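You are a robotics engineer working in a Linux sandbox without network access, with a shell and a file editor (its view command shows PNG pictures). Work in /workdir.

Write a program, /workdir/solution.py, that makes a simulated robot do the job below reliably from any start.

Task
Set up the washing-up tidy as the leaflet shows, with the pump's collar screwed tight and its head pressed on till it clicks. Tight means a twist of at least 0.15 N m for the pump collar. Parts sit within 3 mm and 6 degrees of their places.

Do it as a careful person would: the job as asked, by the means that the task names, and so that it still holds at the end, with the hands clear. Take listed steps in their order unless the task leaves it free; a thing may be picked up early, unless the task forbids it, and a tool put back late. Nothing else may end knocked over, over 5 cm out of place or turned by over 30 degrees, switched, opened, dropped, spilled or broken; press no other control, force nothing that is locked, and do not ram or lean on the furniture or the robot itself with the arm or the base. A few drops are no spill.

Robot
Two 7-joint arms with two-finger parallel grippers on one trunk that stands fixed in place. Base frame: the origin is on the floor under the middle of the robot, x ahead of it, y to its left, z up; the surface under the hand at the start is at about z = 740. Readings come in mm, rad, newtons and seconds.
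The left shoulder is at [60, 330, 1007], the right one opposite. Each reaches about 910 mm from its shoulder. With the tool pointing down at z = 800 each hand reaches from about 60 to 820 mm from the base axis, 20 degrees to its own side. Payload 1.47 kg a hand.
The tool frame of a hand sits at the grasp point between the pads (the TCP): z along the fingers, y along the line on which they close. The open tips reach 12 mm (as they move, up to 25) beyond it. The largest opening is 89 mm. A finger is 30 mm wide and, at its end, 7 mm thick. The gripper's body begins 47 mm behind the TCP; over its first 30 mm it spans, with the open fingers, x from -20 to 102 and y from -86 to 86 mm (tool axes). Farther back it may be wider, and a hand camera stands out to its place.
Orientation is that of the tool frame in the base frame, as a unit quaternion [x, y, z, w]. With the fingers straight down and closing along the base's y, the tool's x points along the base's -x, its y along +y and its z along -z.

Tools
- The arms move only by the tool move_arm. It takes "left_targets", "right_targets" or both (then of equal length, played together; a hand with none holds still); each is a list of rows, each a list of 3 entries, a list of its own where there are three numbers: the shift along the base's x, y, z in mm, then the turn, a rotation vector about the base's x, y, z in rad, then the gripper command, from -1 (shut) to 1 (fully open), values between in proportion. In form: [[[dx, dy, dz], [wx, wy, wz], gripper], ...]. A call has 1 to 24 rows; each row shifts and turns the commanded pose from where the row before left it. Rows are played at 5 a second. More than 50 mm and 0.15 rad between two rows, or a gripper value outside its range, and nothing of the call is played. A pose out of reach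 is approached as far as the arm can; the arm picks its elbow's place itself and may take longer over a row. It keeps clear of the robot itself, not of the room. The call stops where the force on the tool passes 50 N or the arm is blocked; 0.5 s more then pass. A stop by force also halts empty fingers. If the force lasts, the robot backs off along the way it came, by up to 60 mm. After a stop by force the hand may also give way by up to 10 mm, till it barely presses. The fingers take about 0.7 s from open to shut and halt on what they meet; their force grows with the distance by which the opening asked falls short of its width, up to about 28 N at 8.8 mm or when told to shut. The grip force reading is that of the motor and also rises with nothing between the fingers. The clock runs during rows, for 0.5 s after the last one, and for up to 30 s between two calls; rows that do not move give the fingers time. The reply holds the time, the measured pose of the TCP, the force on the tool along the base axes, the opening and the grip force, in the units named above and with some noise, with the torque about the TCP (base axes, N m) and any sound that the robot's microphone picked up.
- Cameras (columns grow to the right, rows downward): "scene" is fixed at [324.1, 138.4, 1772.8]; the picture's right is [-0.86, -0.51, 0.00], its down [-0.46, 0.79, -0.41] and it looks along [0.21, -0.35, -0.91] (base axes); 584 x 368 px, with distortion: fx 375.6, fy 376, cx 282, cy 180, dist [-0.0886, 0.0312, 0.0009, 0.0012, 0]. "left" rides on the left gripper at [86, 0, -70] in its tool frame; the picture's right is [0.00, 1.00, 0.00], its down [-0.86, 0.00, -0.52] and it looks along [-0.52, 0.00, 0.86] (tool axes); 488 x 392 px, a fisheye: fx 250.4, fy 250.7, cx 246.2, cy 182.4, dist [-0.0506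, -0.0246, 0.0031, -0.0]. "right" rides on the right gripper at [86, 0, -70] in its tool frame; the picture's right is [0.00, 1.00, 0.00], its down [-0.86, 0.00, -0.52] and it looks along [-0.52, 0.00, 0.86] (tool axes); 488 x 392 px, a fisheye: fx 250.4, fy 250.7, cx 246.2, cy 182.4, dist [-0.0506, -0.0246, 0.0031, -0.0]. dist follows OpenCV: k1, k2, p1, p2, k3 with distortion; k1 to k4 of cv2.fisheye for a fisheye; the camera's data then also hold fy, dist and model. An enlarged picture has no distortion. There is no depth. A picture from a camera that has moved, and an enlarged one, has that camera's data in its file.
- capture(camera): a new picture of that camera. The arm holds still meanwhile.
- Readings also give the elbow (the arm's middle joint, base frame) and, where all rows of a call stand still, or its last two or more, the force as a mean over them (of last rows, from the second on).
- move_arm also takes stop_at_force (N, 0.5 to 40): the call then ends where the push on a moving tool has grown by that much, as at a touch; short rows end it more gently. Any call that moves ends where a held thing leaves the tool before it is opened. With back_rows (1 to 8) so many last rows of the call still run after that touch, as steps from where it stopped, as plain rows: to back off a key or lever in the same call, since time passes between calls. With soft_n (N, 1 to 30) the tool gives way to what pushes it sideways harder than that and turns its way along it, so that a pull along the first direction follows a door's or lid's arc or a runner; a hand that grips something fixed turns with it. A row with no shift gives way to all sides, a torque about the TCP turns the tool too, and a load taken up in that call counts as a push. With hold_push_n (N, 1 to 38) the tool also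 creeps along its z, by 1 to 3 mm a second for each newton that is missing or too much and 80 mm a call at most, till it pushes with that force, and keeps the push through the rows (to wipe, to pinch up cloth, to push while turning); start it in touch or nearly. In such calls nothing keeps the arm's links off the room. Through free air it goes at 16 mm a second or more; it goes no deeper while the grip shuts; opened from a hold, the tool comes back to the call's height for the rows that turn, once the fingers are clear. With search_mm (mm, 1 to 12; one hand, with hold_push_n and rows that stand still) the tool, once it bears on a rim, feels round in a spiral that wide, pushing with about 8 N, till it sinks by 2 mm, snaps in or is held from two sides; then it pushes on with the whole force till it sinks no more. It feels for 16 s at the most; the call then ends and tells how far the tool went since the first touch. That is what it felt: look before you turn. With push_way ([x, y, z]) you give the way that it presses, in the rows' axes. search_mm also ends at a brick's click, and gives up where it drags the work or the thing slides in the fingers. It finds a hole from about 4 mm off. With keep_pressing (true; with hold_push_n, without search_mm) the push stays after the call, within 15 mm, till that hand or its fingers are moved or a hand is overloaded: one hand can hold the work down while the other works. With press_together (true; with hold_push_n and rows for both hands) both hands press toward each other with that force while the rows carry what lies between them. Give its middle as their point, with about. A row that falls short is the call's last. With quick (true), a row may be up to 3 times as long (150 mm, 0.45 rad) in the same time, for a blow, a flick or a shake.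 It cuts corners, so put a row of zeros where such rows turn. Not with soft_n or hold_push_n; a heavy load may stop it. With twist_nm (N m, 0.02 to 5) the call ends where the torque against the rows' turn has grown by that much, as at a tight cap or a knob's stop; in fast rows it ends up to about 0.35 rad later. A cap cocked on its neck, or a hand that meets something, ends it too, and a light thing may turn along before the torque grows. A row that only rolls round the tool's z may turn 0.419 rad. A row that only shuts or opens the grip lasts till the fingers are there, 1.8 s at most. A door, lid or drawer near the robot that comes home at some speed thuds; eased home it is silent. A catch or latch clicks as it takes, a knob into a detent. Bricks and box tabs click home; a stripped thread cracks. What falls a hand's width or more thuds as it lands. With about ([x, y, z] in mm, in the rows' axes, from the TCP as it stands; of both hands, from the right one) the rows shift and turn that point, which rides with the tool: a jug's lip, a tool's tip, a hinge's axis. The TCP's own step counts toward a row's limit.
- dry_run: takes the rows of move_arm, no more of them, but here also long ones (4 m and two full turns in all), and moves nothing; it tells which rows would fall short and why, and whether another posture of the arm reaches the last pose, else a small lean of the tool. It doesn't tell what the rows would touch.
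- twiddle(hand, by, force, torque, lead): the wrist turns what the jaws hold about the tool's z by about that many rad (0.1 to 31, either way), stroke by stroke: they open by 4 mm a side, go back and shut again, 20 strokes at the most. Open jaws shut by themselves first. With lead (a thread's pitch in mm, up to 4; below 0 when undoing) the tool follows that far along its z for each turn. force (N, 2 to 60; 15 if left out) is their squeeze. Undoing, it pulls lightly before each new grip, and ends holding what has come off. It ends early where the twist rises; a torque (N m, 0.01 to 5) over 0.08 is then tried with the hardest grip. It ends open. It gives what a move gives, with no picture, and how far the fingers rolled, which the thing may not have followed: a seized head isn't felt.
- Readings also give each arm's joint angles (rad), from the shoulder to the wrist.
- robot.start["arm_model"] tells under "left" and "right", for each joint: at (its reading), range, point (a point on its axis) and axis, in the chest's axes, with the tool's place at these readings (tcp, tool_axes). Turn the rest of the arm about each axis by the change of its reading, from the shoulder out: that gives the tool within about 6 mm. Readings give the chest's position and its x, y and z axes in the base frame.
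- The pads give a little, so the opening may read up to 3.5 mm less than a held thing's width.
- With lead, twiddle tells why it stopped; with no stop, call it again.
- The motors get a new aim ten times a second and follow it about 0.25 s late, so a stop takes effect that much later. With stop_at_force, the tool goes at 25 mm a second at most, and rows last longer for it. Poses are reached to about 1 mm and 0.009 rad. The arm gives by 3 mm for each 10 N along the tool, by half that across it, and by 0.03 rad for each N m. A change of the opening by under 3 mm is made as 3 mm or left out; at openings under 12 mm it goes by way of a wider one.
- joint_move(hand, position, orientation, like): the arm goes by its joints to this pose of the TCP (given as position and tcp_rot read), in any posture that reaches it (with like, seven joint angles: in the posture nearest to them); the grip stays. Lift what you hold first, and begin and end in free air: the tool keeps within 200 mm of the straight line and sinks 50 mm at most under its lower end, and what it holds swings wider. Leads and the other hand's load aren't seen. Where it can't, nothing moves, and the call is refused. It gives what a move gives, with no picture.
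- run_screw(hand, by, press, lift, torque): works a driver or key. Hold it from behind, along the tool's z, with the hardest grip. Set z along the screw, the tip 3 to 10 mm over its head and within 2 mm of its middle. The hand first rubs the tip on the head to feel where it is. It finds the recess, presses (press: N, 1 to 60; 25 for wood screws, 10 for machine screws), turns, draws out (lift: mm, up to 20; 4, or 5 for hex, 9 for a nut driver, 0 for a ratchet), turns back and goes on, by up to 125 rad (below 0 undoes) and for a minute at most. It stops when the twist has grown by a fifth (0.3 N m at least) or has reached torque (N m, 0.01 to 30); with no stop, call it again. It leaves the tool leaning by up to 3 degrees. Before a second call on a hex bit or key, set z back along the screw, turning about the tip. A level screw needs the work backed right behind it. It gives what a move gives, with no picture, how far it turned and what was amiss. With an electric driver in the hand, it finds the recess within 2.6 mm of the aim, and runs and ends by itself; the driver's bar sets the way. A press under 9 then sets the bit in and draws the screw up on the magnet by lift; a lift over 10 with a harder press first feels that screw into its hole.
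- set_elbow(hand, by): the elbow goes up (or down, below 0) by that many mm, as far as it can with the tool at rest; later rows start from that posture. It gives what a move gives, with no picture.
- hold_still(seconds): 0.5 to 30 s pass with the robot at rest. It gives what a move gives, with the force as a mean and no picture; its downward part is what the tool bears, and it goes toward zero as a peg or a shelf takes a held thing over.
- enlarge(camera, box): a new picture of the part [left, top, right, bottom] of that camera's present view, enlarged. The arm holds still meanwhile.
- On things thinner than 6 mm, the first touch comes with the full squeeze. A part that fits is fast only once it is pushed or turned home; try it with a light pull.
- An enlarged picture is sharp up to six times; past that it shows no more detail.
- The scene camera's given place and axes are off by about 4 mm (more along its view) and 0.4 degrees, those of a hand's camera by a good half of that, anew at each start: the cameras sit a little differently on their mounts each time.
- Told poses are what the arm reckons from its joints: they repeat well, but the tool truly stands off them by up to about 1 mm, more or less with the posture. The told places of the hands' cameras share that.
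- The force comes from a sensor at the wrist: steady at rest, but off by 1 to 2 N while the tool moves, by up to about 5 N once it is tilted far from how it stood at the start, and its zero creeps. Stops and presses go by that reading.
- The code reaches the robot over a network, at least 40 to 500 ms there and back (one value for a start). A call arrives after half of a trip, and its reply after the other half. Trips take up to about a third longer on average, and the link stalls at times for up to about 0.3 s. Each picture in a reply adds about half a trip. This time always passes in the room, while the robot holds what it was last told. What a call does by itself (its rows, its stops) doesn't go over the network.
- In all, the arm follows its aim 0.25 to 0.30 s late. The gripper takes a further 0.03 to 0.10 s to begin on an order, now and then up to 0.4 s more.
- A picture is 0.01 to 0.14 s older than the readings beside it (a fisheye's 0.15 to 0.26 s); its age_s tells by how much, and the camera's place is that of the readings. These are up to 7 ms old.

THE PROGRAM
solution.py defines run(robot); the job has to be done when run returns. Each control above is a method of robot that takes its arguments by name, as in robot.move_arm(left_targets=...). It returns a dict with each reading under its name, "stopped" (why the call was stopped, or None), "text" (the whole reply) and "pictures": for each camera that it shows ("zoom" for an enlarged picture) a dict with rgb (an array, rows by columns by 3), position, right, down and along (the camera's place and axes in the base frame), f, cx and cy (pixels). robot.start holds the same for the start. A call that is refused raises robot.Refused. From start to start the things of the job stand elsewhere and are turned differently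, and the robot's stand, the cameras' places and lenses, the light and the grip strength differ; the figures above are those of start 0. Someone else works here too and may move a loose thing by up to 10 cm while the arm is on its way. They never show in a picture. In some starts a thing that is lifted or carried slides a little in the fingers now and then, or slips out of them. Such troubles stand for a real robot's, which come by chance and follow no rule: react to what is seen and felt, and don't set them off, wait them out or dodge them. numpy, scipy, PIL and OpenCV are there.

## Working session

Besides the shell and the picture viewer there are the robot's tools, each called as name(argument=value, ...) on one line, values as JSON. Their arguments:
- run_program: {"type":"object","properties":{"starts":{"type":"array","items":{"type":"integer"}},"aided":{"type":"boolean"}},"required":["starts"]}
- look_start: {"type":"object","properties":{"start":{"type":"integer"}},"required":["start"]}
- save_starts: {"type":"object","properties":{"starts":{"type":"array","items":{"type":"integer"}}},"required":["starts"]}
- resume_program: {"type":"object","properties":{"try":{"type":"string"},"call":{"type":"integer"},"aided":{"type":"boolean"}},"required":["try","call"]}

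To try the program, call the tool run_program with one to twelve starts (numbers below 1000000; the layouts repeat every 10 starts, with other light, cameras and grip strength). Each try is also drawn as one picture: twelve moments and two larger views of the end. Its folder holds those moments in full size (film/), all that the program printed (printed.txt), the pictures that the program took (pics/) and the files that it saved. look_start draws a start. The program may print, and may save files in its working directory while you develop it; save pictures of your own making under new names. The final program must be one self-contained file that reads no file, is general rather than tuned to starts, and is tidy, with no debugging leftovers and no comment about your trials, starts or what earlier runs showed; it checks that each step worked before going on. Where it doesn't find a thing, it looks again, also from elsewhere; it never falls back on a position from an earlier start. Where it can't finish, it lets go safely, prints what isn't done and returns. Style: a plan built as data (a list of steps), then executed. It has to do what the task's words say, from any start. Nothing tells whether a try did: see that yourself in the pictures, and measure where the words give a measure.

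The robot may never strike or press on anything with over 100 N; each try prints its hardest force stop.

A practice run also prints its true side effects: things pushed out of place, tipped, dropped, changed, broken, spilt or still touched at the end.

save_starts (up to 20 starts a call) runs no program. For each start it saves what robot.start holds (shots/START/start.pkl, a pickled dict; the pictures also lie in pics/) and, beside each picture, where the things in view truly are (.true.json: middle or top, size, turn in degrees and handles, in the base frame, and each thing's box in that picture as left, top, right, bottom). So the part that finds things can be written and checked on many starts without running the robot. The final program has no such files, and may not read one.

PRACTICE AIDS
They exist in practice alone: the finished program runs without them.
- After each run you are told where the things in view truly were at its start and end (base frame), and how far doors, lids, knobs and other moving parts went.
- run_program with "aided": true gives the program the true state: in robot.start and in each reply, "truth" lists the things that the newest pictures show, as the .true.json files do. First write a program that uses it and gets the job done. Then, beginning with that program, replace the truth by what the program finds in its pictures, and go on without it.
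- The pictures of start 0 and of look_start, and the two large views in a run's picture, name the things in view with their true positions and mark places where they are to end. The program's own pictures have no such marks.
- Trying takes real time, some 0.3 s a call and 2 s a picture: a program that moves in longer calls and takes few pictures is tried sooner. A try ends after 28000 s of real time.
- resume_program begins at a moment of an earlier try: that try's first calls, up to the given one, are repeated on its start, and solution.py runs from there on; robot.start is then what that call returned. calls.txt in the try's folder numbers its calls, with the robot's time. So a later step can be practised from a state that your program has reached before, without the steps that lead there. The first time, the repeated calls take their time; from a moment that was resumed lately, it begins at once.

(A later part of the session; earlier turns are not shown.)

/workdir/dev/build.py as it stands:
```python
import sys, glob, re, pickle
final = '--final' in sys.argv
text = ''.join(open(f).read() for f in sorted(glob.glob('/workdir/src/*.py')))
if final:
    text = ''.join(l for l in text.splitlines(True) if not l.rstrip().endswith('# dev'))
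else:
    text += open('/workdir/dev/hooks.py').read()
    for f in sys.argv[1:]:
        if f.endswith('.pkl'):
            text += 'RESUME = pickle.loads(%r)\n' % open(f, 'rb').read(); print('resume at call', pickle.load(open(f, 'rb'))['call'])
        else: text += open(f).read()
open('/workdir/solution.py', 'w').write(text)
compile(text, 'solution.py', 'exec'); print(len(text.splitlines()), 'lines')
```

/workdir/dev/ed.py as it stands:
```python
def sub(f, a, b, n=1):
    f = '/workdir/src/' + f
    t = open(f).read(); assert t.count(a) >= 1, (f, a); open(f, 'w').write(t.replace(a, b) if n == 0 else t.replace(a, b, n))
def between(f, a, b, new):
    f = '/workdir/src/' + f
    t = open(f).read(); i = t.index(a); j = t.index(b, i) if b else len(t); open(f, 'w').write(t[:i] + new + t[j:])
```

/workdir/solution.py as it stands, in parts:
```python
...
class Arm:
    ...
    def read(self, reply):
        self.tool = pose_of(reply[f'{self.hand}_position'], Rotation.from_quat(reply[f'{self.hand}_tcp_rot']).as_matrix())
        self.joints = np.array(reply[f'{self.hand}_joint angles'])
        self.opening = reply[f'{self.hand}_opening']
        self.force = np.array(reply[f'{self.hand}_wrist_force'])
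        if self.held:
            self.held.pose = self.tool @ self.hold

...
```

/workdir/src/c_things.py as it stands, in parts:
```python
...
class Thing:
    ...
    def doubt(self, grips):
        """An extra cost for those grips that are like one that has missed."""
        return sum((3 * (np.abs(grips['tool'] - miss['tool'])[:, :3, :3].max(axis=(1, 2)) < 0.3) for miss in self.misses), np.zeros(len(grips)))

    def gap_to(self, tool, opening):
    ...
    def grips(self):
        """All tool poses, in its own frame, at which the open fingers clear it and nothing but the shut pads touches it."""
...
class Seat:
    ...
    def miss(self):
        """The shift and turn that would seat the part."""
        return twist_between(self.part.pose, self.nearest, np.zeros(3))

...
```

```bash
cd /workdir && sed -n 1,420p solution.py
```

```text
"""Sets up the washing-up tidy as its leaflet shows.

The parts are found and measured by fitting their shapes to the pictures of the hand cameras.
Grips and paths are chosen with a model of the arms and of the things on the bench.
Lengths are in mm and angles in rad; a pose is a 4 x 4 matrix.
"""
import itertools
from contextlib import contextmanager, suppress
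from dataclasses import dataclass, replace
from functools import cached_property, lru_cache, partial
from operator import attrgetter, itemgetter
from types import SimpleNamespace

import cv2
import numpy as np
from scipy.sparse.csgraph import dijkstra
from scipy.spatial import Delaunay, cKDTree
from scipy.spatial.transform import Rotation

X, Y, Z = np.eye(3)
DEG = np.pi / 180


# ---------------------------------------------------------------- poses

def length(v):
    return np.linalg.norm(v, axis=-1)


def unit(v):
    return np.asarray(v, float) / np.maximum(length(v), 1e-9)[..., None]


def rot(rotvec):
    return Rotation.from_rotvec(rotvec).as_matrix()


def rotvec_of(matrix):
    return Rotation.from_matrix(matrix).as_rotvec()


def pose_of(position=(0, 0, 0), axes=np.eye(3)):
    """A pose, or a stack of poses from stacks of positions or axes."""
    pose = np.zeros(np.broadcast_shapes(np.shape(position)[:-1], np.shape(axes)[:-2]) + (4, 4))
    pose[..., :3, :3], pose[..., :3, 3], pose[..., 3, 3] = axes, position, 1
    return pose


def turned(rotvec):
    return pose_of(axes=rot(rotvec))


def inv(pose):
    return np.linalg.inv(pose)


def carry(pose, points):
    """Points given in the frame `pose`, in its parent frame; for a stack of poses, a stack of them."""
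    origin = pose[:3, 3] if pose.ndim == 2 else pose[..., None, :3, 3]
    return np.asarray(points) @ pose[..., :3, :3].swapaxes(-1, -2) + origin


def shifted(pose, shift):
    return pose_of(shift) @ pose


def backed(tool, by):
    """The tool's pose drawn back along its fingers."""
    return tool @ pose_of(np.multiply.outer(by, -Z))


def spins(count):
    """Turns about z, evenly spread round the circle."""
    return turned(np.outer(np.arange(count) * 2 * np.pi / count, Z))


def twisted(pose, twist, pivot):
    """The pose turned by twist[3:] about `pivot` and shifted by twist[:3]."""
    return pose_of(pivot + twist[:3]) @ turned(twist[3:]) @ pose_of(-pivot) @ pose


def twist_between(before, after, point):
    """The shift of a point of a body, and the body's turn, from one pose to another."""
    return np.hstack([carry(after, point) - carry(before, point), rotvec_of(after[:3, :3] @ before[:3, :3].T)])


def angle_between(a, b):
    return np.arccos(np.clip((unit(a) * unit(b)).sum(axis=-1), -1, 1))


def turn_onto(a, b):
    """The shortest rotation vector that turns direction a into direction b."""
    return unit(np.cross(a, b)) * angle_between(a, b)


def levelled(pose, pivot):
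    """The pose stood upright about a point of its own."""
    return pose_of(carry(pose, pivot), rot(heading(pose[:3, 0]) * Z)) @ pose_of(-pivot)


def spread_ways(count):
    """Directions spread evenly over all sides."""
    heights, turns = np.linspace(-1, 1, 2 * count + 1)[1::2], 2.4 * np.arange(count)
    return np.column_stack([np.sqrt(1 - heights ** 2)[:, None] * np.column_stack([np.cos(turns), np.sin(turns)]), heights])


def heading(direction):
    return np.arctan2(direction[..., 1], direction[..., 0])


def wrapped(angle, period=2 * np.pi):
    return (angle + period / 2) % period - period / 2


# ---------------------------------------------------------------- meshes

class Mesh:
    """Triangles, with the edges that can show in a picture."""

    def __init__(self, *pieces):
        starts = np.cumsum([0] + [len(points) for points, _ in pieces])
        self.points = np.vstack([points for points, _ in pieces])
        faces = np.vstack([faces + start for (_, faces), start in zip(pieces, starts)])
        _, first, same = np.unique(np.round(self.points, 3) + 0.0, axis=0, return_index=True, return_inverse=True)
        faces = first[same.ravel()][faces]
        corners = self.points[faces]
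        normals = np.cross(corners[:, 1] - corners[:, 0], corners[:, 2] - corners[:, 0])
        areas = np.linalg.norm(normals, axis=1) / 2
        self.faces, self.normals, self.areas = faces[areas > 1e-6], unit(normals[areas > 1e-6]), areas[areas > 1e-6]
        sides = np.sort(self.faces[:, [0, 1, 1, 2, 2, 0]].reshape(-1, 2), axis=1)
        order = np.lexsort(sides.T)
        pairs = np.flatnonzero((sides[order[:-1]] == sides[order[1:]]).all(axis=1))
        self.edges = sides[order[pairs]]
        self.beside = np.stack([order[pairs], order[pairs + 1]], axis=1) // 3
        self.creased = (self.normals[self.beside[:, 0]] * self.normals[self.beside[:, 1]]).sum(axis=1) < np.cos(52 * DEG)
        self.middle = (self.points.min(axis=0) + self.points.max(axis=0)) / 2
        self.radius = np.linalg.norm(self.points - self.middle, axis=1).max()

    def scatter(self, count):
        """Points spread evenly over the surface, and the normals there."""
        chance = np.random.default_rng(0)
        which = np.searchsorted(np.cumsum(self.areas) / self.areas.sum(), (np.arange(count) + 0.5) / count)
        shares = chance.dirichlet(np.ones(3), count)
        return np.einsum('nk,nkj->nj', shares, self.points[self.faces[which]]), self.normals[which]


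def loft(rings, capped=(True, True)):
    """A skin over closed rings of equally many points, which run anticlockwise about the way it grows."""
    rings = np.array(rings, float)
    if capped[0]:
        rings = np.concatenate([np.broadcast_to(rings[0].mean(axis=0), rings[:1].shape), rings])
    if capped[1]:
        rings = np.concatenate([rings, np.broadcast_to(rings[-1].mean(axis=0), rings[:1].shape)])
    index = np.arange(rings.shape[0] * rings.shape[1]).reshape(rings.shape[:2])
    beside = np.roll(index, -1, axis=1)
    faces = np.stack([index[:-1], beside[:-1], beside[1:], index[:-1], beside[1:], index[1:]], axis=-1)
    return rings.reshape(-1, 3), faces.reshape(-1, 3)


def ring(half_x, half_y, corner, z, at=(0, 0), steps=4):
    """A rectangle with round corners; a circle where all three sizes agree."""
    angles = (np.arange(4)[:, None] + np.linspace(0, 1, steps + 1)) * np.pi / 2
    signs = np.array([[1, 1], [-1, 1], [-1, -1], [1, -1]])[:, None]
    flat = signs * [half_x - corner, half_y - corner] + corner * np.stack([np.cos(angles), np.sin(angles)], axis=-1)
    return np.column_stack([flat.reshape(-1, 2) + at, np.full(4 * (steps + 1), z)])


def lathe(profile, steps=10):
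    """A round body from (radius, height) pairs, listed from the bottom outward and up."""
    return loft([ring(r, r, r, z, steps=steps) for r, z in profile])


def block(low, high):
    (x, y, _), (half_x, half_y, _) = np.add(low, high) / 2, np.subtract(high, low) / 2
    return loft([ring(half_x, half_y, 0, z, (x, y), 1) for z in (low[2], high[2])])


def tube(path, radius):
    """A round bar along (x, z) points."""
    path = np.array([(x, 0, z) for x, z in path], float)
    legs = unit(np.diff(path, axis=0))
    ways = unit(np.vstack([legs[:1], legs[:-1] + legs[1:], legs[-1:]]))
    circle = ring(radius, radius, radius, 0)
    return loft([point + circle[:, :1] * np.cross(Y, way) + circle[:, 1:2] * Y for point, way in zip(path, ways)])


def plate(outline, holes):
    """A level face inside one ring, with holes."""
    def dense(loop):
        ends = np.roll(loop, -1, axis=0)
        return np.vstack([np.linspace(a, b, int(np.linalg.norm(b - a) // 12) + 1, endpoint=False) for a, b in zip(loop, ends)])
    loops = [dense(loop) for loop in [outline] + holes]
    points = np.vstack(loops)
    owner = np.repeat(np.arange(len(loops)), [len(loop) for loop in loops])
    faces = Delaunay(points[:, :2]).simplices
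    return points, faces[(owner[faces] != owner[faces[:, :1]]).any(axis=1) | (owner[faces[:, 0]] == 0)]


# ---------------------------------------------------------------- the robot's body

TABLE = 740.0
CAMERA = pose_of((85.8, 0, -70.3), np.column_stack([Y, unit((-0.8559, 0, -0.5172)), unit((-0.5172, 0, 0.8559))]))
PARKED = np.array([0.0, -0.55, 0.0, 2.15, 0.0, 1.45, -2.5])
LOWEST = np.array([-1.7, -1.3, -0.9, 0.58, -2.2, -1.4, -2.88])     # joint ranges, with room to spare
HIGHEST = np.array([1.7, 1.7, 0.9, 2.8, 2.2, 2.4, 2.88])


def tip_length(opening):
    """How far the finger tips reach beyond the TCP."""
    return np.sqrt(55 ** 2 - (opening / 2 - 8.9) ** 2) - 30


def gap_for(width):
    """The opening with which the fingers go over a thing."""
    return min(round(width + 11), 88)


def withdrawn(tool, by):
    """The tool's pose drawn back from a grip: upward where the fingers point about down, else along them."""
    closing, fingers = tool[..., :3, 1], tool[..., :3, 2]
    way = np.where(fingers[..., 2:] < -np.cos(35 * DEG), unit(Z - closing * closing[..., 2:]), -fingers)
    return shifted(tool, way * np.asarray(by)[..., None])


def ball_block(low, high, radius):
    """Balls (x, y, z, radius) that fill a box."""
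    spans = [np.linspace(a + radius, b - radius, int(np.ceil((b - a) / (1.4 * radius) - 0.42))) if b - a > 2 * radius
             else [(a + b) / 2] for a, b in zip(low, high)]
    return np.array([(*centre, radius) for centre in itertools.product(*spans)])


def ball_row(start, end, radius):
    count = int(np.ceil(length(np.subtract(end, start)) / (0.8 * radius))) + 1
    return np.column_stack([np.linspace(start, end, count), np.full(count, radius)])


@lru_cache(None)
def hand_balls(opening):
    """Balls that cover a gripper with its camera, in the tool's frame."""
    pad, tip = opening / 2, tip_length(opening)
    knuckle = (0, np.interp(opening, (0, 44, 89), (38, 58, 73)), np.interp(opening, (0, 44, 89), (-39, -52, -68)))
    finger = np.vstack([ball_block((-16, pad, tip - 44), (16, pad + 6.5, tip), 3.25),
                        ball_block((-9, pad, tip - 52), (9, pad + 14, tip - 7), 7),
                        ball_row((0, pad + 14, tip - 56), knuckle, 16)])
    return np.vstack([finger, finger * [1, -1, 1, 1],
                      ball_block((-24, -56, -90), (24, 56, -45), 20), ball_block((-42, -56, -155), (42, 56, -70), 28),
                      ball_block((68, -16, -101), (112, 16, -54), 16), ball_row((80, 0, -92), (37, 0, -120), 16),
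                      ball_block((-61, -30, -128), (-29, 30, -72), 16), ball_row((0, 0, -150), (0, 0, -250), 50)])


class Arm:
    """One arm: its kinematics, its last readings and what it holds."""

    def __init__(self, hand, start):
        model = start['arm_model'][hand]
        chest = pose_of(start['chest position'], np.transpose(start['chest axes']))
        self.hand, self.lens = hand, start['pictures'][hand]
        self.zero = np.array(model['at'])
        self.pivots, self.axes = carry(chest, model['point']), unit(model['axis']) @ chest[:3, :3].T
        self.zero_tool = chest @ pose_of(model['tcp'], rot(rotvec_of(np.transpose(model['tool_axes']))))
        shoulder, _, upper, elbow, wrist = self.pivots[:5]
        forearm = self.axes[4] * (self.axes[4] @ (elbow - wrist))
        outward = self.axes * np.sign(shoulder[1])
        bulge = wrist + 80 * outward[5]
        self.limbs = {1: ball_row(shoulder - 60 * outward[1], upper, 75),
                      3: np.vstack([ball_row(elbow - 40 * outward[3], elbow + 60 * outward[3], 65),
                                    ball_row(wrist + forearm, wrist + 0.6 * forearm, 60)]),
                      4: np.vstack([ball_row(wrist + 0.55 * forearm, bulge + 0.25 * forearm, 52),
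                                    ball_row(bulge + 0.25 * forearm, bulge, 48)]),
                      5: np.vstack([ball_row(bulge, wrist - 25 * outward[5], 50), ball_row(wrist, backed(self.zero_tool, 250)[:3, 3], 52)])}
        self.mount = np.eye(4)      # where the camera truly sits, in the frame of its told pose
        self.white = None           # the bench's colour to this camera
        self.order = 1.0            # the gripper's standing command
        self.held = None            # the thing in the fingers
        self.hold = None            # its pose in the tool's frame
        self.grip = None            # the grip with which it was taken
        self.source = None          # the tool's pose when it was taken
        self.read(start)

    def read(self, reply):
        self.tool = pose_of(reply[f'{self.hand}_position'], Rotation.from_quat(reply[f'{self.hand}_tcp_rot']).as_matrix())
        self.joints = np.array(reply[f'{self.hand}_joint angles'])
        self.opening = reply[f'{self.hand}_opening']
        self.force = np.array(reply[f'{self.hand}_wrist_force'])
        if self.held:
            self.held.pose = self.tool @ self.hold

    def links(self, joints):
        """For each row of joint angles, how each link has moved from the model's posture."""
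        turns = rot(((joints - self.zero)[..., None] * self.axes).reshape(-1, 3)).reshape(-1, 7, 3, 3)
        links = pose_of(self.pivots - (turns @ self.pivots[..., None])[..., 0], turns)
        for i in range(1, 7):
            links[:, i] = links[:, i - 1] @ links[:, i]
        return links

    def tools(self, joints):
        return self.links(joints)[:, 6] @ self.zero_tool

    def solve(self, targets, seeds=None):
        """Joint angles with the elbow up for a stack of tool poses, and which of them are in reach."""
        joints = np.array(np.broadcast_to(PARKED if seeds is None else seeds, (len(targets), 7)))
        if seeds is None:
            joints[:, 0] = self.axes[0, 2] * heading(backed(targets, 250)[:, :3, 3] - self.pivots[0])
        for damping in np.geomspace(60, 3, 18 if seeds is None else 10):
            links = self.links(joints)
            tools = links[:, 6] @ self.zero_tool
            axes = (links[:, :6, :3, :3] @ self.axes[:6, :, None])[..., 0]
            pivots = (links[:, :6, :3, :3] @ self.pivots[:6, :, None])[..., 0] + links[:, :6, :3, 3]
            effects = np.concatenate([np.cross(axes, tools[:, None, :3, 3] - pivots),
                                      200 * np.cross(axes, tools[:, None, :3, 2])], axis=2)
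            misses = np.hstack([(targets - tools)[:, :3, 3], 200 * (targets - tools)[:, :3, 2]])
            pull = (damping * np.array([0, 0, 0.9, 0, 0.25, 0])) ** 2
            steps = np.linalg.solve(effects @ effects.swapaxes(1, 2) + np.diag(pull + damping ** 2),
                                    effects @ misses[..., None] - (pull * joints[:, :6])[..., None])[..., 0]
            steps /= np.maximum(np.abs(steps).max(axis=1, keepdims=True) / 0.5, 1)
            joints[:, :6] = np.clip(joints[:, :6] + steps, LOWEST[:6], HIGHEST[:6])
        left = inv(self.tools(joints)) @ targets
        joints[:, 6] += heading(left[:, :3, 0]) * np.sign(self.axes[6] @ self.zero_tool[:3, 2])
        if seeds is None:
            joints[:, 6] = wrapped(joints[:, 6])
        return joints, (length(left[:, :3, 3]) < 1.5) & (length(left[:, :2, 2]) < 0.01) & (np.abs(joints[:, 6]) < HIGHEST[6])

    def limb_balls(self, joints):
        links = self.links(joints)
        return np.concatenate([moved_balls(links[:, link], balls) for link, balls in self.limbs.items()], axis=1)

    def balls(self, joints, loaded=True):
        """Balls that cover the arm, its hand and its load in each of these postures."""
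        balls = hand_balls(round(self.opening))
        if self.held and loaded:
            balls = np.vstack([balls, moved_balls(self.hold, self.held.balls)])
        return np.concatenate([self.limb_balls(joints), moved_balls(self.tools(joints), balls)], axis=1)


def moved_balls(poses, balls):
    centres = carry(poses, balls[:, :3])
    return np.concatenate([centres, np.broadcast_to(balls[:, 3:], centres.shape[:-1] + (1,))], axis=-1)


def strain(joints):
    """How awkward postures are: a swung elbow, a stretched or folded arm, a wrist bent back, a joint near its end."""
    _, _, swing, elbow, twist, wrist, roll = np.where(np.arange(7) == 5, joints, np.abs(joints)).T
    excesses = [swing / 0.45, twist / 1.6, (1.0 - elbow) / 0.4, (elbow - 2.45) / 0.25,
                (0.45 - wrist) / 0.4, (wrist - 2.0) / 0.3, (roll - 2.55) / 0.35]
    return sum(np.maximum(excess, 0) ** 2 for excess in excesses)


# ---------------------------------------------------------------- the things

ROUND = 24          # a round thing counts as having this many equal sides
UPRIGHT, UPSIDE_DOWN = np.eye(3), rot(np.pi * X)
ON_SIDE, ON_END = rot(90 * DEG * X), rot(90 * DEG * Y)
GRIP = np.dtype([('tool', float, (4, 4)), ('width', float), ('flaw', float), ('stand_off', float)])


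@dataclass
class Pinch:
    """A place where the pads may close on a thing, from any side."""
    centre: tuple
    axes: list          # the lines on which they may close
    width: float
    depth: float        # how far the tips reach past the centre
    flaw: float = 0.0   # how much worse it holds than the best pinch
    aside: float = 0.0  # how far off the pads' middle the centre lies, either way


def fan(axis, about, count=ROUND):
    """Directions all round `about`, beginning with `axis`."""
    return list(rot(np.outer(np.arange(count) * 2 * np.pi / count, about)) @ axis)


class Thing:
    """A shape with its colour, its ways of resting and of being held, and its pose once that is known.

    The colour is given relative to the bench's.
    """

    def __init__(self, name, pieces, colour, sides=1, rests=(UPRIGHT,), pinches=(), bears=True, wiry=False, headings=(-np.pi, np.pi)):
        self.name, self.mesh, self.colour = name, Mesh(*pieces), np.array(colour, float)
        self.sides, self.pinches = sides, pinches
        self.bears = bears          # whether other things can lie on it
        self.wiry = wiry            # whether any straight edge may pass for it in a single picture
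        self.headings = headings    # between which it may be turned
        self.top = self.mesh.points[:, 2].max() * Z
        self.rests = [self.resting(axes) for axes in rests]
        self.skin = self.mesh.scatter(int(self.mesh.areas.sum() / (4 if pinches else 9)))[0]
        self.tree = cKDTree(self.skin)
        self.balls = np.column_stack([self.mesh.scatter(120)[0], np.full(120, 3.0)])
        outermost = np.unique((self.mesh.points @ spread_ways(60).T).argmax(axis=0))
        self.feet = np.vstack([self.mesh.points[outermost], self.balls[::5, :3]])
        self.pose = None
        self.last = None        # where it was when it was lost from sight
        self.riders = set()     # the things that are seated on it
        self.stopovers = 0      # how often it has been set down on its way
        self.misses = []        # the grips with which the fingers have missed it

    @property
    def middle(self):
        return carry(self.pose, self.mesh.middle)

    @property
    def stack(self):
        """Itself and all that rides on it."""
        return [self] + [thing for rider in self.riders for thing in rider.stack]

    @property
    def latest(self):
        """Its pose, or the last one known."""
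        return self.last if self.pose is None else self.pose

    def lose(self):
        self.last, self.pose = self.latest, None

    def riders_at(self, pose):
        """All that rides on it, each with the pose that it has when the thing is in `pose`."""
        return [(rider, self.turned_like(pose, self.latest) @ inv(self.latest) @ rider.pose)
                for rider in self.stack[1:] if rider.pose is not None]

    def move_to(self, pose):
        """Takes a newly measured pose; its riders go along."""
```

```bash
cd /workdir && python3 - <<'E'
exec(open('dev/ed.py').read())
sub('c_things.py', """        return sum((3 * (np.abs(grips['tool'] - miss['tool'])[:, :3, :3].max(axis=(1, 2)) < 0.3) for miss in self.misses), np.zeros(len(grips)))
""", """        alike = [np.abs(grips['tool'] - miss['tool'])[:, :3, :3].max(axis=(1, 2)) < 0.3 for miss in self.misses]
        return 3 * sum(alike, np.zeros(len(grips)))
""")
E
python3 dev/build.py --final && python3 dev/lint.py && python3 -m py_compile solution.py && md5sum solution.py && cp solution.py old/final_a.py && sed -n 420,900p solution.py
```

```text
2196 lines
unused top: ['run']
stored only: set()
shadows __init__ {'corners'}
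shadows hidden {'corners'}
UNDEFINED room {'parked'}
longest line 140 over 140: 0
[]
b13701538b2091c2127232025a53d0d5  solution.py
        """Takes a newly measured pose; its riders go along."""
        for rider, carried in self.riders_at(pose):
            rider.pose = carried
        self.pose = pose if self.latest is None else self.turned_like(pose, self.latest)

    def turned_like(self, pose, model):
        """Of the poses in which it looks the same as in `pose`, the one nearest to `model`."""
        (xx, xy), (yx, yy) = (inv(pose) @ model)[:2, :2]
        off = np.arctan2(yx - xy, xx + yy)
        return pose @ turned((off if self.sides == ROUND else off - wrapped(off, 2 * np.pi / self.sides)) * Z)

    def apart(self, one, other):
        """How far its surface in one pose lies, on average, from its surface in the other."""
        return self.tree.query(carry(inv(other) @ one, self.balls[:, :3]))[0].mean()

    def resting(self, axes):
        """The pose, turned like this, in which it touches z = 0 with its middle over the origin."""
        x, y, _ = axes @ self.mesh.middle
        return pose_of((-x, -y, -(self.mesh.points @ axes[2]).min()), axes)

    def grip(self, tool, width, flaw=0.0):
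        stand_off = tip_length(width) - carry(inv(tool), self.mesh.points)[:, 2].min() + 20
        return np.array([(tool, width, flaw, stand_off)], GRIP)

    def doubt(self, grips):
        """An extra cost for those grips that are like one that has missed."""
        alike = [np.abs(grips['tool'] - miss['tool'])[:, :3, :3].max(axis=(1, 2)) < 0.3 for miss in self.misses]
        return 3 * sum(alike, np.zeros(len(grips)))

    def gap_to(self, tool, opening):
        """The narrowest gap between it and a hand with this pose in its own frame."""
        balls = moved_balls(tool, hand_balls(opening))
        return (self.tree.query(balls[:, :3], distance_upper_bound=30)[0] - balls[:, 3]).min()

    @cached_property
    def grips(self):
        """All tool poses, in its own frame, at which the open fingers clear it and nothing but the shut pads touches it."""
        grips = []
        for pinch in self.pinches:
            for closing, aside in itertools.product(pinch.axes, {pinch.aside, -pinch.aside}):
                for way in fan(unit(np.cross(closing, Y if abs(closing[1]) < 0.5 else X)), closing, 48):
                    tool = pose_of(pinch.centre, np.column_stack([np.cross(closing, way), closing, way]))
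                    tool = tool @ pose_of((aside, 0, pinch.depth - tip_length(pinch.width)))
                    if self.gap_to(tool, round(pinch.width)) > -0.9 and self.gap_to(tool, gap_for(pinch.width)) > 1.8:
                        grips.append(self.grip(tool, pinch.width, pinch.flaw))
        return np.concatenate(grips)


def tray_shape():
    outer = [ring(120 - i, 52 - i, 10 - i, z) for i, z in ((0, 0), (0, 22.5), (0.45, 23.55), (1.5, 24))]
    pockets = [[ring(half_x + i, half_y + i, corner + i, z, at, steps) for i, z in ((0.8, 24), (0, 20), (0, 9))]
               for at, half_x, half_y, corner, steps in (((-82, 0), 27.3, 27.3, 2.8, 2), ((0, -13), 42.1, 28.3, 2.8, 2),
                                                         ((82, -13), 28.1, 28.1, 28.1, 10))]
    holes = [[ring(r, r, r, z, (x, 37)) for r, z in ((4.7, 24), (3.65, 20), (3.65, 9))] for x in (-25, 95)]
    return ([loft(outer, (True, False)), plate(outer[-1], [hollow[0] for hollow in pockets + holes])]
            + [loft(hollow, (False, True)) for hollow in pockets + holes])


def board_shape():
    return [loft([ring(280, 135, 15, z) for z in (0, 10)]),
            block((-200, 50, 10), (-170, 80, 54)), block((-62, 108, 10), (82, 128, 54))]


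def leaflet_shape():
    """The leaning sheet and, as thin panels, the frames of its pictures."""
    panels = [(a, b, low, high) for low, high in ((98, 185), (185, 270)) for a, b in ((-199, -100), (-100, 0), (0, 99), (99, 199))]
    panels += [(-199, -100, 9, 98), (-100, 49, 9, 98), (55, 192, 17, 78)]
    pieces = [block((-210, 0, 0), (210, 3, 297))]
    pieces += [block((a + 0.1, -0.3, low + 0.1), (b - 0.1, 0.1, high - 0.1)) for a, b, low, high in panels]
    return [(points @ rot(28.5 * DEG * X), faces) for points, faces in pieces]


def cradle_shape():
    return ([block((x - 5, -27, 0), (x + 5, 27, 8)) for x in (-36, 36)]
            + [block((-40.99, y - 4, 8), (40.99, y + 4, 15.5)) for y in (-23, -7.67, 7.67, 23)]
            + [block((-30, y - 2.9, 15.5), (30, y + 2.9, 41.4)) for y in (-23, 23)])


def flask_shape():
    body = [ring(26 - i, 26 - i, 7 - i, z) for i, z in ((2.6, 0), (0.8, 0.8), (0, 2.6), (0, 88.4), (0.8, 90.2), (2.6, 91))]
    neck = [(21.7, 90.5), (19.1, 96.2), (12.1, 100.8), (13.4, 105), (13.4, 118.8), (12.4, 119.9), (10.7, 119.9), (10.7, 91.5)]
    return [loft(body), lathe(neck)]


def collar_shape():
    profile = [(15, 0), (17.6, 0), (17.6, 16.5), (15.7, 18), (8.6, 18), (8.6, 15.2), (15, 15.2), (15, 0)]
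    return [loft([ring(r, r, r, z, steps=10) for r, z in profile], (False, False))]


def rail_shape():
    bend = [(46 + 14 * np.cos(a), 121.5 + 14 * np.sin(a)) for a in np.linspace(0, np.pi / 2, 6)]
    half = [(60, 0), (60, 119.5)] + bend + [(44, 135.5)]
    return [tube(half + [(-x, z) for x, z in half[::-1]], 3)]


def make_things():
    brush = [(20.1, 0), (19.6, 26.5), (20.7, 26.5), (21.1, 30), (20.8, 35), (17.3, 39.7), (11, 41.7), (10.6, 49),
             (15.3, 56), (17, 62), (16.2, 67), (12.3, 70.4), (6, 71.7)]
    barrel = [(2.9, 0), (2.9, 65.5), (8.4, 73.6), (8.4, 105), (13, 105), (13, 107.5), (7.45, 107.5), (7.45, 120.6),
              (4, 123), (4, 137.9), (2.9, 139)]
    dish = [(26, 0), (27, 1), (27, 25), (26, 26), (24.7, 26), (23.7, 25), (23.7, 5)]
    head = [lathe([(4, 12), (4, 0), (10.8, 0), (12, 19.4), (10, 22)]), tube([(9, 16), (37.8, 15.5), (45.1, 11)], 3.3)]
    spout_down = rot(12.5 * DEG * Y)
    return SimpleNamespace(
        tray=Thing('tray', tray_shape(), (0.42, 0.53, 0.49)),
        board=Thing('board', board_shape(), (0.83, 0.63, 0.45)),
        leaflet=Thing('leaflet', leaflet_shape(), (1.24, 1.24, 1.26), bears=False, headings=(-135 * DEG, -45 * DEG)),
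        cradle=Thing('sponge cradle', cradle_shape(), (0.75, 0.59, 0.4), 2, (UPRIGHT, ON_SIDE, ON_END, UPSIDE_DOWN),
                     [Pinch((0, 0, 32), [Y], 52, 11), Pinch((0, 0, 35), [Y], 52, 6, 0.5),
                      Pinch((0, 0, 14), [Y], 54, 8, 1), Pinch((0, 20, 25), [Z, -Z], 34, 8, 2)]),
        dish=Thing('brush dish', [lathe(dish, 12)], (0.8, 0.75, 0.68), ROUND, (UPRIGHT, ON_END, UPSIDE_DOWN),
                   [Pinch((0, 0, 22), [Y], 54, 3.5, 0.5), Pinch((0, 0, 13), [Y], 54, 7), Pinch((0, 19, 13), [Z, -Z], 26, 10, 2),
                    Pinch((0, 22.7, 22), [Y, -Y], 8.7, 3.5, 1.5)]),
        brush=Thing('palm brush', [lathe(brush)], (0.94, 0.79, 0.56), ROUND, (UPRIGHT, ON_END),
                    [Pinch((0, 0, 32), [Y], 42, 7), Pinch((0, 0, 62), [Y], 34, 10, 1)]),
        flask=Thing('flask', flask_shape(), (1.12, 1.07, 1.0), 4, (UPRIGHT, ON_END),
                    [Pinch((0, 0, 80), [Y], 52, 12), Pinch((0, 0, 65), [Y], 52, 12)]),
        barrel=Thing('pump barrel', [lathe(barrel, 8)], (0.92, 0.89, 0.87), ROUND, (rot(84.5 * DEG * Y),),
                     [Pinch((0, 0, 115), [Y], 15, 5), Pinch((0, 0, 125), [Y], 15, 10, 1), Pinch((0, 0, 87), [Y], 17, 6, 2)]),
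        collar=Thing('pump collar', collar_shape(), (0.64, 0.64, 0.62), ROUND, (UPRIGHT, ON_END, UPSIDE_DOWN),
                     [Pinch((0, 0, 10), [Y], 35.5, 6), Pinch((0, 0, 14), [Y], 35.5, 4, 0.7), Pinch((0, 0, 4), [Y], 35.5, 4, 0.7),
                      Pinch((0, 12, 9), [Z, -Z], 18, 8, 2)]),
        head=Thing('pump head', head, (0.29, 0.28, 0.27), 1, (UPRIGHT, spout_down @ ON_SIDE, spout_down @ ON_SIDE.T, ON_END.T, UPSIDE_DOWN),
                   [Pinch((0, 0, 13), fan(Y, Z), 23.5, 8), Pinch((0, 0, 17), fan(Y, Z), 23.5, 5, 0.7),
                    Pinch((0, 0, 5.5), fan(Y, Z), 22, 6, 2, 12), Pinch((0, 0, 7), [Y, -Y], 22.5, 4, 2),
                    Pinch((0, 0, 11), [Z, -Z], 22, 6, 2.5), Pinch((17.5, 0, 13), [X, -X], 59, 7, 4),
                    *(Pinch((29, 0, 15.7), fan(Y, X), 6.6, depth, flaw) for depth, flaw in ((10, 5), (7, 6), (4, 8)))]),
        rail=Thing('cloth rail', rail_shape(), (0.75, 0.7, 0.65), 2, (ON_SIDE,),
                   [Pinch((0, 0, 135.5), fan(Y, X), 6, 9), Pinch((0, 0, 135.5), [Z, -Z], 6, 1.5, 3),
                    Pinch((60, 0, 95), fan(Y, Z), 6, 6, 3), Pinch((60, 0, 95), [X, -X], 6, 1.5, 4),
                    Pinch((60, 0, 55), fan(Y, Z, 8), 6, 6, 4), Pinch((60, 0, 20), fan(Y, Z, 8), 6, 6, 5)], wiry=True))


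@dataclass
class Seat:
    """Where a part belongs: at a point of another thing, upright and in line with a frame."""
    part: Thing
    base: Thing
    at: tuple
    frame: Thing
    depth: float                # how far the part sinks in
    entered: float = 5.0        # how far short of its place it is safely in
    leeway: float = 5.0         # how far aside it may seem to sit; more than its place allows where that guides it
    loose: float = 0.0          # how much higher it sits before it is screwed or pressed home
    push: float = 0.0           # with how many newtons the hand that brings it may press it on
    from_above: float = 0.0     # how much it matters that this hand comes from above
    hides_base: bool = False    # whether too little of the base shows under it to be measured
    slack: tuple = np.inf       # by how many degrees it may stay turned about its x, y and z, where its place lets it turn

    @property
    def pose(self):
        return pose_of(carry(self.base.pose, self.at), rot(heading(self.frame.pose[:3, 0]) * Z))

    @property
    def nearest(self):
        """The seated pose that asks the least turn of the part."""
        return self.part.turned_like(self.pose, self.part.pose)

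    @property
    def miss(self):
        """The shift and turn that would seat the part."""
        return twist_between(self.part.pose, self.nearest, np.zeros(3))

    @property
    def holds(self):
        """Whether the part sits here; one that is fastened later may still be loose."""
        miss = twist_between(self.part.pose, self.nearest, self.part.mesh.middle)
        return (length(miss[:2]) < self.leeway and -self.loose - 4.5 < miss[2] < 4.5
                and length(miss[3:5]) < (12 if self.loose else 5.5) * DEG)

    @property
    def askew(self):
        """The turn that sets the seated part straight, its lean being judged by its top; none where it is straight enough."""
        off = inv(self.nearest) @ self.part.pose
        turn = turn_onto(carry(off, self.part.top), Z) - heading(off[:3, 0]) * Z
        return np.hstack([np.zeros(3), self.nearest[:3, :3] @ np.where(np.abs(turn) > np.multiply(self.slack, DEG), turn, 0)])

    @property
    def likely_poses(self):
        """Poses in which the part may have come to rest here."""
        heights = np.outer(np.arange(0, self.loose + 1, 2.5), Z)
        return (shifted(self.pose, heights)[:, None] @ spins(ROUND)[:ROUND // self.part.sides]).reshape(-1, 4, 4)


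def make_seats(things):
    """The parts' places in the tidy, as the leaflet shows them, and the holders in which two of them come."""
    tray, board = things.tray, things.board
    return SimpleNamespace(
        cradle=Seat(things.cradle, tray, (0, -13, 9), tray, depth=15),
        dish=Seat(things.dish, tray, (82, -13, 9), tray, depth=15),
        brush=Seat(things.brush, things.dish, (0, 0, 5), tray, depth=21, leeway=2.4),
        flask=Seat(things.flask, tray, (-82, 0, 9), tray, depth=15),
        barrel=Seat(things.barrel, things.flask, (0, 0, 15), tray, depth=105),
        collar=Seat(things.collar, things.barrel, (0, 0, 93), tray, depth=46, entered=11, leeway=4, loose=8, from_above=2),
        head=Seat(things.head, things.barrel, (0, 0, 129), tray, depth=10, entered=6.5, leeway=7, loose=8, push=22, from_above=4,
                  hides_base=True, slack=(np.inf, np.inf, 3.5)),
        rail=Seat(things.rail, tray, (35, 37, 9), tray, depth=15, leeway=8, from_above=4, slack=(1.0, 2.5, np.inf)),
        barrel_holder=Seat(things.barrel, board, (-185, 65, 14), board, depth=40),
        rail_holder=Seat(things.rail, board, (10, 118, 14), board, depth=40))


# ---------------------------------------------------------------- fitting shapes to pictures

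class Pinhole:
    """A camera without distortion."""

    def __init__(self, pose, f, centre):
        self.pose, self.f, self.centre = pose, f, np.array(centre)

    @property
    def eye(self):
        return self.pose[:3, 3]

    def project(self, points):
        local = carry(inv(self.pose), points)
        depth = np.maximum(local[..., 2], 1.0)
        return local[..., :2] / depth[..., None] * self.f + self.centre, depth

    def scale(self, point):
        """Pixels to a mm at that point."""
        return self.f / float(self.project(point)[1])

    def hidden(self, points, things, slack=1.2):
        """Which points lie behind one of the (mesh, pose) pairs."""
        spots, depths = self.project(points)
        spots = spots.astype(np.float32)
        covered = np.zeros(len(points), bool)
        for mesh, pose in things if len(points) else ():
            eye = carry(inv(pose), self.eye)
            faces = mesh.faces[((eye - mesh.points[mesh.faces[:, 0]]) * mesh.normals).sum(axis=1) > 0]
            pixels, depth = self.project(carry(pose, mesh.points))
            corners, depth = pixels[faces].astype(np.float32), depth[faces]
            low, high = corners.min(axis=1), corners.max(axis=1)
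            near = ((high >= spots.min(axis=0)) & (low <= spots.max(axis=0))).all(axis=1) & (depth.min(axis=1) > 1)
            corners, depth, low, high = corners[near], depth[near], low[near], high[near]
            point, face = np.nonzero((spots[:, :1] >= low[:, 0]) & (spots[:, :1] <= high[:, 0])
                                     & (spots[:, 1:] >= low[:, 1]) & (spots[:, 1:] <= high[:, 1]))
            a = corners[face] - spots[point, None]
            b, c = np.roll(a, -1, axis=1), np.roll(a, -2, axis=1)
            shares = c[..., 0] * b[..., 1] - c[..., 1] * b[..., 0]
            within = (shares >= 0).all(axis=1) & (shares.sum(axis=1) > 1e-3)
            shares, point, face = shares[within], point[within], face[within]
            covered[point[shares.sum(axis=1) / (shares / depth[face]).sum(axis=1) < depths[point] - slack]] = True
        return covered

    def edge_points(self, mesh, pose, count):
        """Points on the edges that a mesh shows, in the mesh's frame, the edges' directions and the points' spacing."""
        eye = carry(inv(pose), self.eye)
        facing = (unit(eye - mesh.points[mesh.faces[:, 0]]) * mesh.normals).sum(axis=1)[mesh.beside]
        rim = facing[:, 0] * facing[:, 1] < 0
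        ends = mesh.points[mesh.edges[rim | (mesh.creased & (facing.min(axis=1) > 0))]]
        ways = ends[:, 1] - ends[:, 0]
        lengths = length(np.cross(ways, unit(ends[:, 0] - eye)))
        covered = np.cumsum(lengths)
        along = (np.arange(count) + 0.5) / count * covered[-1]
        edge = np.searchsorted(covered, along)
        points = ends[edge, 1] - ways[edge] * ((covered[edge] - along) / lengths[edge])[:, None]
        keep = ~self.hidden(carry(pose, points), [(mesh, pose)])
        return points[keep], unit(ways[edge])[keep], covered[-1] / count

    def across(self, points, ways):
        """The pixels of edge points and the directions across the edges there."""
        pixels = self.project(points)[0]
        along = unit(self.project(points + 0.1 * ways)[0] - pixels)
        return pixels, np.stack([-along[:, 1], along[:, 0]], axis=1)


class View(Pinhole):
    """An enlarged picture, its camera and the edges in it."""

    def __init__(self, picture, arm, robot_balls):
        self.arm, self.told = arm, camera_pose(picture)
        super().__init__(self.told @ arm.mount, picture['f'], (picture['cx'], picture['cy']))
        local = carry(inv(self.pose), robot_balls[:, :3])
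        self.balls = robot_balls[(local[:, 2] > 0) & (length(local) > robot_balls[:, 3] + 12)]
        self.rgb = cv2.GaussianBlur(picture['rgb'].astype(np.float32), (0, 0), 1.1)
        self.size = np.array(self.rgb.shape[1::-1])
        slopes = [cv2.Scharr(self.rgb, cv2.CV_32F, dx, 1 - dx) / 32 for dx in (1, 0)]
        grey = [slope.mean(axis=2, keepdims=True) for slope in slopes]
        self.slopes = [mean + 1.6 * (slope - mean) for slope, mean in zip(slopes, grey)]
        self.grain = max(0.25, float(np.quantile(length(self.slopes[0][::3, ::3]), 0.4)))

    def inside(self, pixels, margin=3):
        return ((pixels >= margin) & (pixels < self.size - margin)).all(axis=-1)

    def outline(self, mesh, pose, count, others=()):
        """The edge points of a mesh that nothing covers, their directions, their share of all and the length they span."""
        points, ways, spacing = self.edge_points(mesh, pose, count)
        placed = carry(pose, points)
        keep = self.inside(self.project(placed)[0])
        keep[keep] = ~screened(self.eye, placed[keep], self.balls)
        keep[keep] = ~self.hidden(placed[keep], others)
        return points[keep], ways[keep], keep.sum() / max(len(keep), 1), keep.sum() * spacing

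    @cached_property
    def edge_map(self):
        """Which pixels lie on an edge, and the direction across the edge there."""
        sx, sy = self.slopes
        xx, xy, yy = (sx * sx).sum(axis=2), (sx * sy).sum(axis=2), (sy * sy).sum(axis=2)
        soft = np.hypot(*(length(cv2.GaussianBlur(slope, (0, 0), 2.5)) for slope in self.slopes))
        across, rise = np.arctan2(2 * xy, xx - yy) / 2, 20 * np.maximum(np.sqrt(xx + yy) - soft, 0) / self.grain
        return cv2.Canny(*(np.int16(rise * wave(across)) for wave in (np.cos, np.sin)), 40, 70, L2gradient=True) > 0, across

    def edges_near(self, pixels, normals, reach, most=4):
        """The clearest edges within `reach` pixels along each normal: their offsets and how clear they are (0 to 1)."""
        step = max(0.7, reach / 30)
        offsets = np.arange(-np.ceil(reach / step) - 1, np.ceil(reach / step) + 2) * step
        tangents = np.stack([normals[:, 1], -normals[:, 0]], axis=1)
        line = pixels[:, None] + offsets[:, None] * normals[:, None]
        sx, sy = (sum(cv2.remap(slope, (line + side * tangents[:, None]).astype(np.float32), None, cv2.INTER_LINEAR)
                      for side in (-2, 0, 2)) / 3 for slope in self.slopes)
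        nx, ny = normals[:, 0, None, None], normals[:, 1, None, None]
        rise, skew = ((sx * nx + sy * ny) ** 2).sum(axis=2), ((sy * nx - sx * ny) ** 2).sum(axis=2)
        rise, clean = np.sqrt(rise), np.maximum(rise - 4 * skew, 0)
        before, here, after = rise[:, :-2], rise[:, 1:-1], rise[:, 2:]
        power = np.where((here > before) & (here >= after), clean[:, 1:-1], 0)
        found = offsets[1:-1] + step * np.clip(0.5 * (before - after) / np.minimum(before - 2 * here + after, -1e-6), -1, 1)
        best = np.argsort(-power, axis=1)[:, :most]
        power = np.take_along_axis(power, best, axis=1)
        return np.take_along_axis(found, best, axis=1), power / (power + (2.5 * self.grain) ** 2)


def screened(eye, points, balls):
    """Which points have one of the balls between themselves and the eye."""
    centres = balls[:, :3] - eye
    along = unit(points - eye) @ centres.T
    return ((length(centres) ** 2 - along ** 2 < (balls[:, 3] + 1.5) ** 2)
            & (along > 0) & (along < length(points - eye)[:, None] + 2)).any(axis=1)


def camera_pose(picture):
    axes = np.column_stack([picture['right'], picture['down'], picture['along']])
    return pose_of(picture['position'], Rotation.from_matrix(axes).as_matrix())


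class Match:
    """The edge points of one thing in one view, each with the picture's edges that it may belong to."""

    def __init__(self, view, mesh, pose, reach, others, count):
        self.view = view
        self.points, ways, self.share, self.span = view.outline(mesh, pose, count, others)
        self.scale = view.scale(carry(pose, mesh.middle))
        if len(self.points):
            self.pixels, self.normals = view.across(carry(pose, self.points), ways @ pose[:3, :3].T)
            self.offsets, self.clearness = view.edges_near(self.pixels, self.normals, max(reach * self.scale, 4))

    def misses(self, pose, blur):
        """For each point: how far it lies from its likely edge (mm), its weight, and the pull of that edge in space."""
        placed = carry(pose, self.points)
        pixels, depth = self.view.project(placed)
        gaps = (self.offsets - ((pixels - self.pixels) * self.normals).sum(axis=1)[:, None]) / self.scale
        likely = self.clearness * np.exp(-0.5 * (gaps / max(blur, 0.8 / self.scale)) ** 2)
        total = (likely ** 2).sum(axis=1) + 1e-12
        slant = ((pixels - self.view.centre) * self.normals).sum(axis=1) / self.view.f
        pull = np.column_stack([self.normals, -slant]) * (self.view.f / depth / self.scale)[:, None]
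        return (likely ** 2 * gaps).sum(axis=1) / total, likely.max(axis=1), pull @ self.view.pose[:3, :3].T, placed

    def closure(self, weights):
        """The share of the outline that is borne out in its weakest respect, of its size and its place in the picture."""
        spokes = self.pixels - self.pixels.mean(axis=0)
        effects = np.column_stack([self.normals, (spokes * self.normals).sum(axis=1) / length(spokes).mean()])
        whole = effects.T @ effects + 0.002 * len(effects) * np.eye(3)
        return np.linalg.eigvals(np.linalg.solve(whole, effects.T * weights @ effects)).real.min()


@dataclass
class Guess:
    """A thing's pose and how far it may be off: along x, y, z and about them."""
    thing: Thing
    pose: np.ndarray
    slack: np.ndarray
    rivals: list = ()           # other poses from which it may be found
    ground: callable = None     # gives the height under which none of its points can be
    scores: np.ndarray = None   # for each view, the share of its visible edges that the picture bears out
    shares: np.ndarray = None   # for each view, the share of its edges that should be visible
    spans: np.ndarray = None    # for each view, the length of those edges
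    closure: float = 0.0        # how well the best view bears it out all round

    @property
    def body(self):
        return self.thing.mesh, self.pose

    @property
    def load(self):
        """The bodies of its riders, which hide parts of it wherever it is."""
        return [(rider.mesh, pose) for rider, pose in self.thing.riders_at(self.pose)]

    @property
    def middle(self):
        return carry(self.pose, self.thing.mesh.middle)

    @property
    def score(self):
        return float(self.scores @ self.shares / (self.shares.sum() + 0.03))

    @property
    def gain(self):
        """The length of edge that it explains beyond chance."""
        return float((self.scores - 0.22) @ self.spans)

    def sunken(self):
        """For its points that are under the ground: how a shift and turn would raise them, and how deep they are."""
        points = carry(self.pose, self.thing.feet)
        depths = self.ground(points) - points[:, 2] - 0.5
        arms = points[depths > 0] - self.middle
        return np.hstack([np.broadcast_to(Z, arms.shape), np.cross(arms, Z)]), depths[depths > 0]


LOOSE = np.array([6, 6, 6, 0.15, 0.15, 0.15])
LEVEL = np.array([6, 6, 3, 0.003, 0.003, 0.1])
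GROUNDED = np.array([6, 6, 0.4, 0.003, 0.003, 0.1])
CAMERA_SLACK = np.full(3, 0.6)
MOUNT_SLACK = np.array([3, 3, 3, 0.006, 0.006, 0.006])
WIDE, FINE = (5, 3.5, 2.4), (1.6, 1.0, 0.6, 0.4)
KEPT, SURE, CLEAR = 0.33, 0.42, 0.8     # the scores from which a thing is still in its place, found anew, and fitted for good
CLOSED, PLAIN = 0.2, 0.37               # the closures from which it is more than stray edges, and not sought elsewhere


def fit(guesses, views, others, blurs, with_mounts=False, count=260):
    """Moves the guesses till their edges lie on those of the pictures, and scores them.

    Each camera may be a little off as well; `with_mounts` also finds how the cameras sit on their mounts.
    """
    arms = list(dict.fromkeys(view.arm for view in views)) if with_mounts else []
    starts, offsets = [guess.pose for guess in guesses], np.zeros((len(views), 3))
    slack = np.hstack([guess.slack for guess in guesses] + [CAMERA_SLACK] * len(views) + [MOUNT_SLACK] * len(arms))
    first_view, first_mount = 6 * len(guesses), 6 * len(guesses) + 3 * len(views)
    for view in views:
        view.pose = view.told @ view.arm.mount
    for blur in blurs:
        matches = [[Match(view, *guess.body, 3 * blur, others + guess.load + [g.body for g in guesses if g is not guess], count)
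                    for view in views] for guess in guesses]
        for _ in range(3):
            gone = np.hstack([twist_between(start, guess.pose, guess.thing.mesh.middle) for start, guess in zip(starts, guesses)]
                             + [offsets.ravel()] + [twist_between(np.eye(4), arm.mount, np.zeros(3)) for arm in arms])
            stiffness, force = np.diag(slack ** -2.0), -gone / slack ** 2
            for i, guess in enumerate(guesses):
                guess.scores, guess.closure = np.zeros(len(views)), 0.0
                guess.shares, guess.spans = np.transpose([(match.share, match.span) for match in matches[i]])
                if guess.ground:
                    effects, depths = guess.sunken()
                    stiffness[6 * i:6 * i + 6, 6 * i:6 * i + 6] += effects.T @ effects / 0.3 ** 2
                    force[6 * i:6 * i + 6] += effects.T @ depths / 0.3 ** 2
                for k, view in enumerate(views):
                    if len(matches[i][k].points) < 8:
                        continue
                    gaps, weights, pulls, points = matches[i][k].misses(guess.pose, blur)
                    effects = np.zeros((len(gaps), len(slack)))
                    effects[:, 6 * i:6 * i + 6] = np.hstack([pulls, np.cross(points - guess.middle, pulls)])
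                    effects[:, first_view + 3 * k:first_view + 3 * k + 3] = -pulls
                    if with_mounts:
                        at, axes = first_mount + 6 * arms.index(view.arm), view.pose[:3, :3]
                        effects[:, at:at + 6] = -np.hstack([pulls @ axes, np.cross(points - view.eye, pulls) @ axes])
                    weighted = effects.T * weights / (2 * blur) ** 2
                    stiffness, force = stiffness + weighted @ effects, force + weighted @ gaps
                    guess.scores[k] = weights.mean()
                    guess.closure = max(guess.closure, matches[i][k].closure(weights) * min(guess.shares[k] / 0.6, 1))
            step = 1.2 * np.linalg.solve(stiffness, force)
            for guess, twist in zip(guesses, step[:first_view].reshape(-1, 6)):
                guess.pose = twisted(guess.pose, twist, guess.middle)
            for arm, twist in zip(arms, step[first_mount:].reshape(-1, 6)):
                arm.mount = arm.mount @ pose_of(twist[:3], rot(twist[3:]))
            offsets += step[first_view:first_mount].reshape(-1, 3)
            for view, offset in zip(views, offsets):
                view.pose = shifted(view.told @ view.arm.mount, offset)
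    return guesses


def refit(guess, views, others):
    """The best of several fits: from the guess, from its rivals, and from all round the best of these."""
    def better(best, pose, blurs):
        if best.score > CLEAR:
            return best
        other, = fit([replace(guess, pose=pose)], views, others, blurs, count=180)
        return other if other.score > best.score + 0.02 else best

    found, = fit([replace(guess)], views, others, FINE, count=180)
    for pose in [guess.pose, *guess.rivals]:
        found = better(found, pose, WIDE + FINE)
    for pose in [shifted(found.pose, by * axis) for axis, slack in zip((X, Y, Z), guess.slack) for by in (-2.5, 2.5) if slack > 1]:
        found = better(found, pose, FINE[1:])
```

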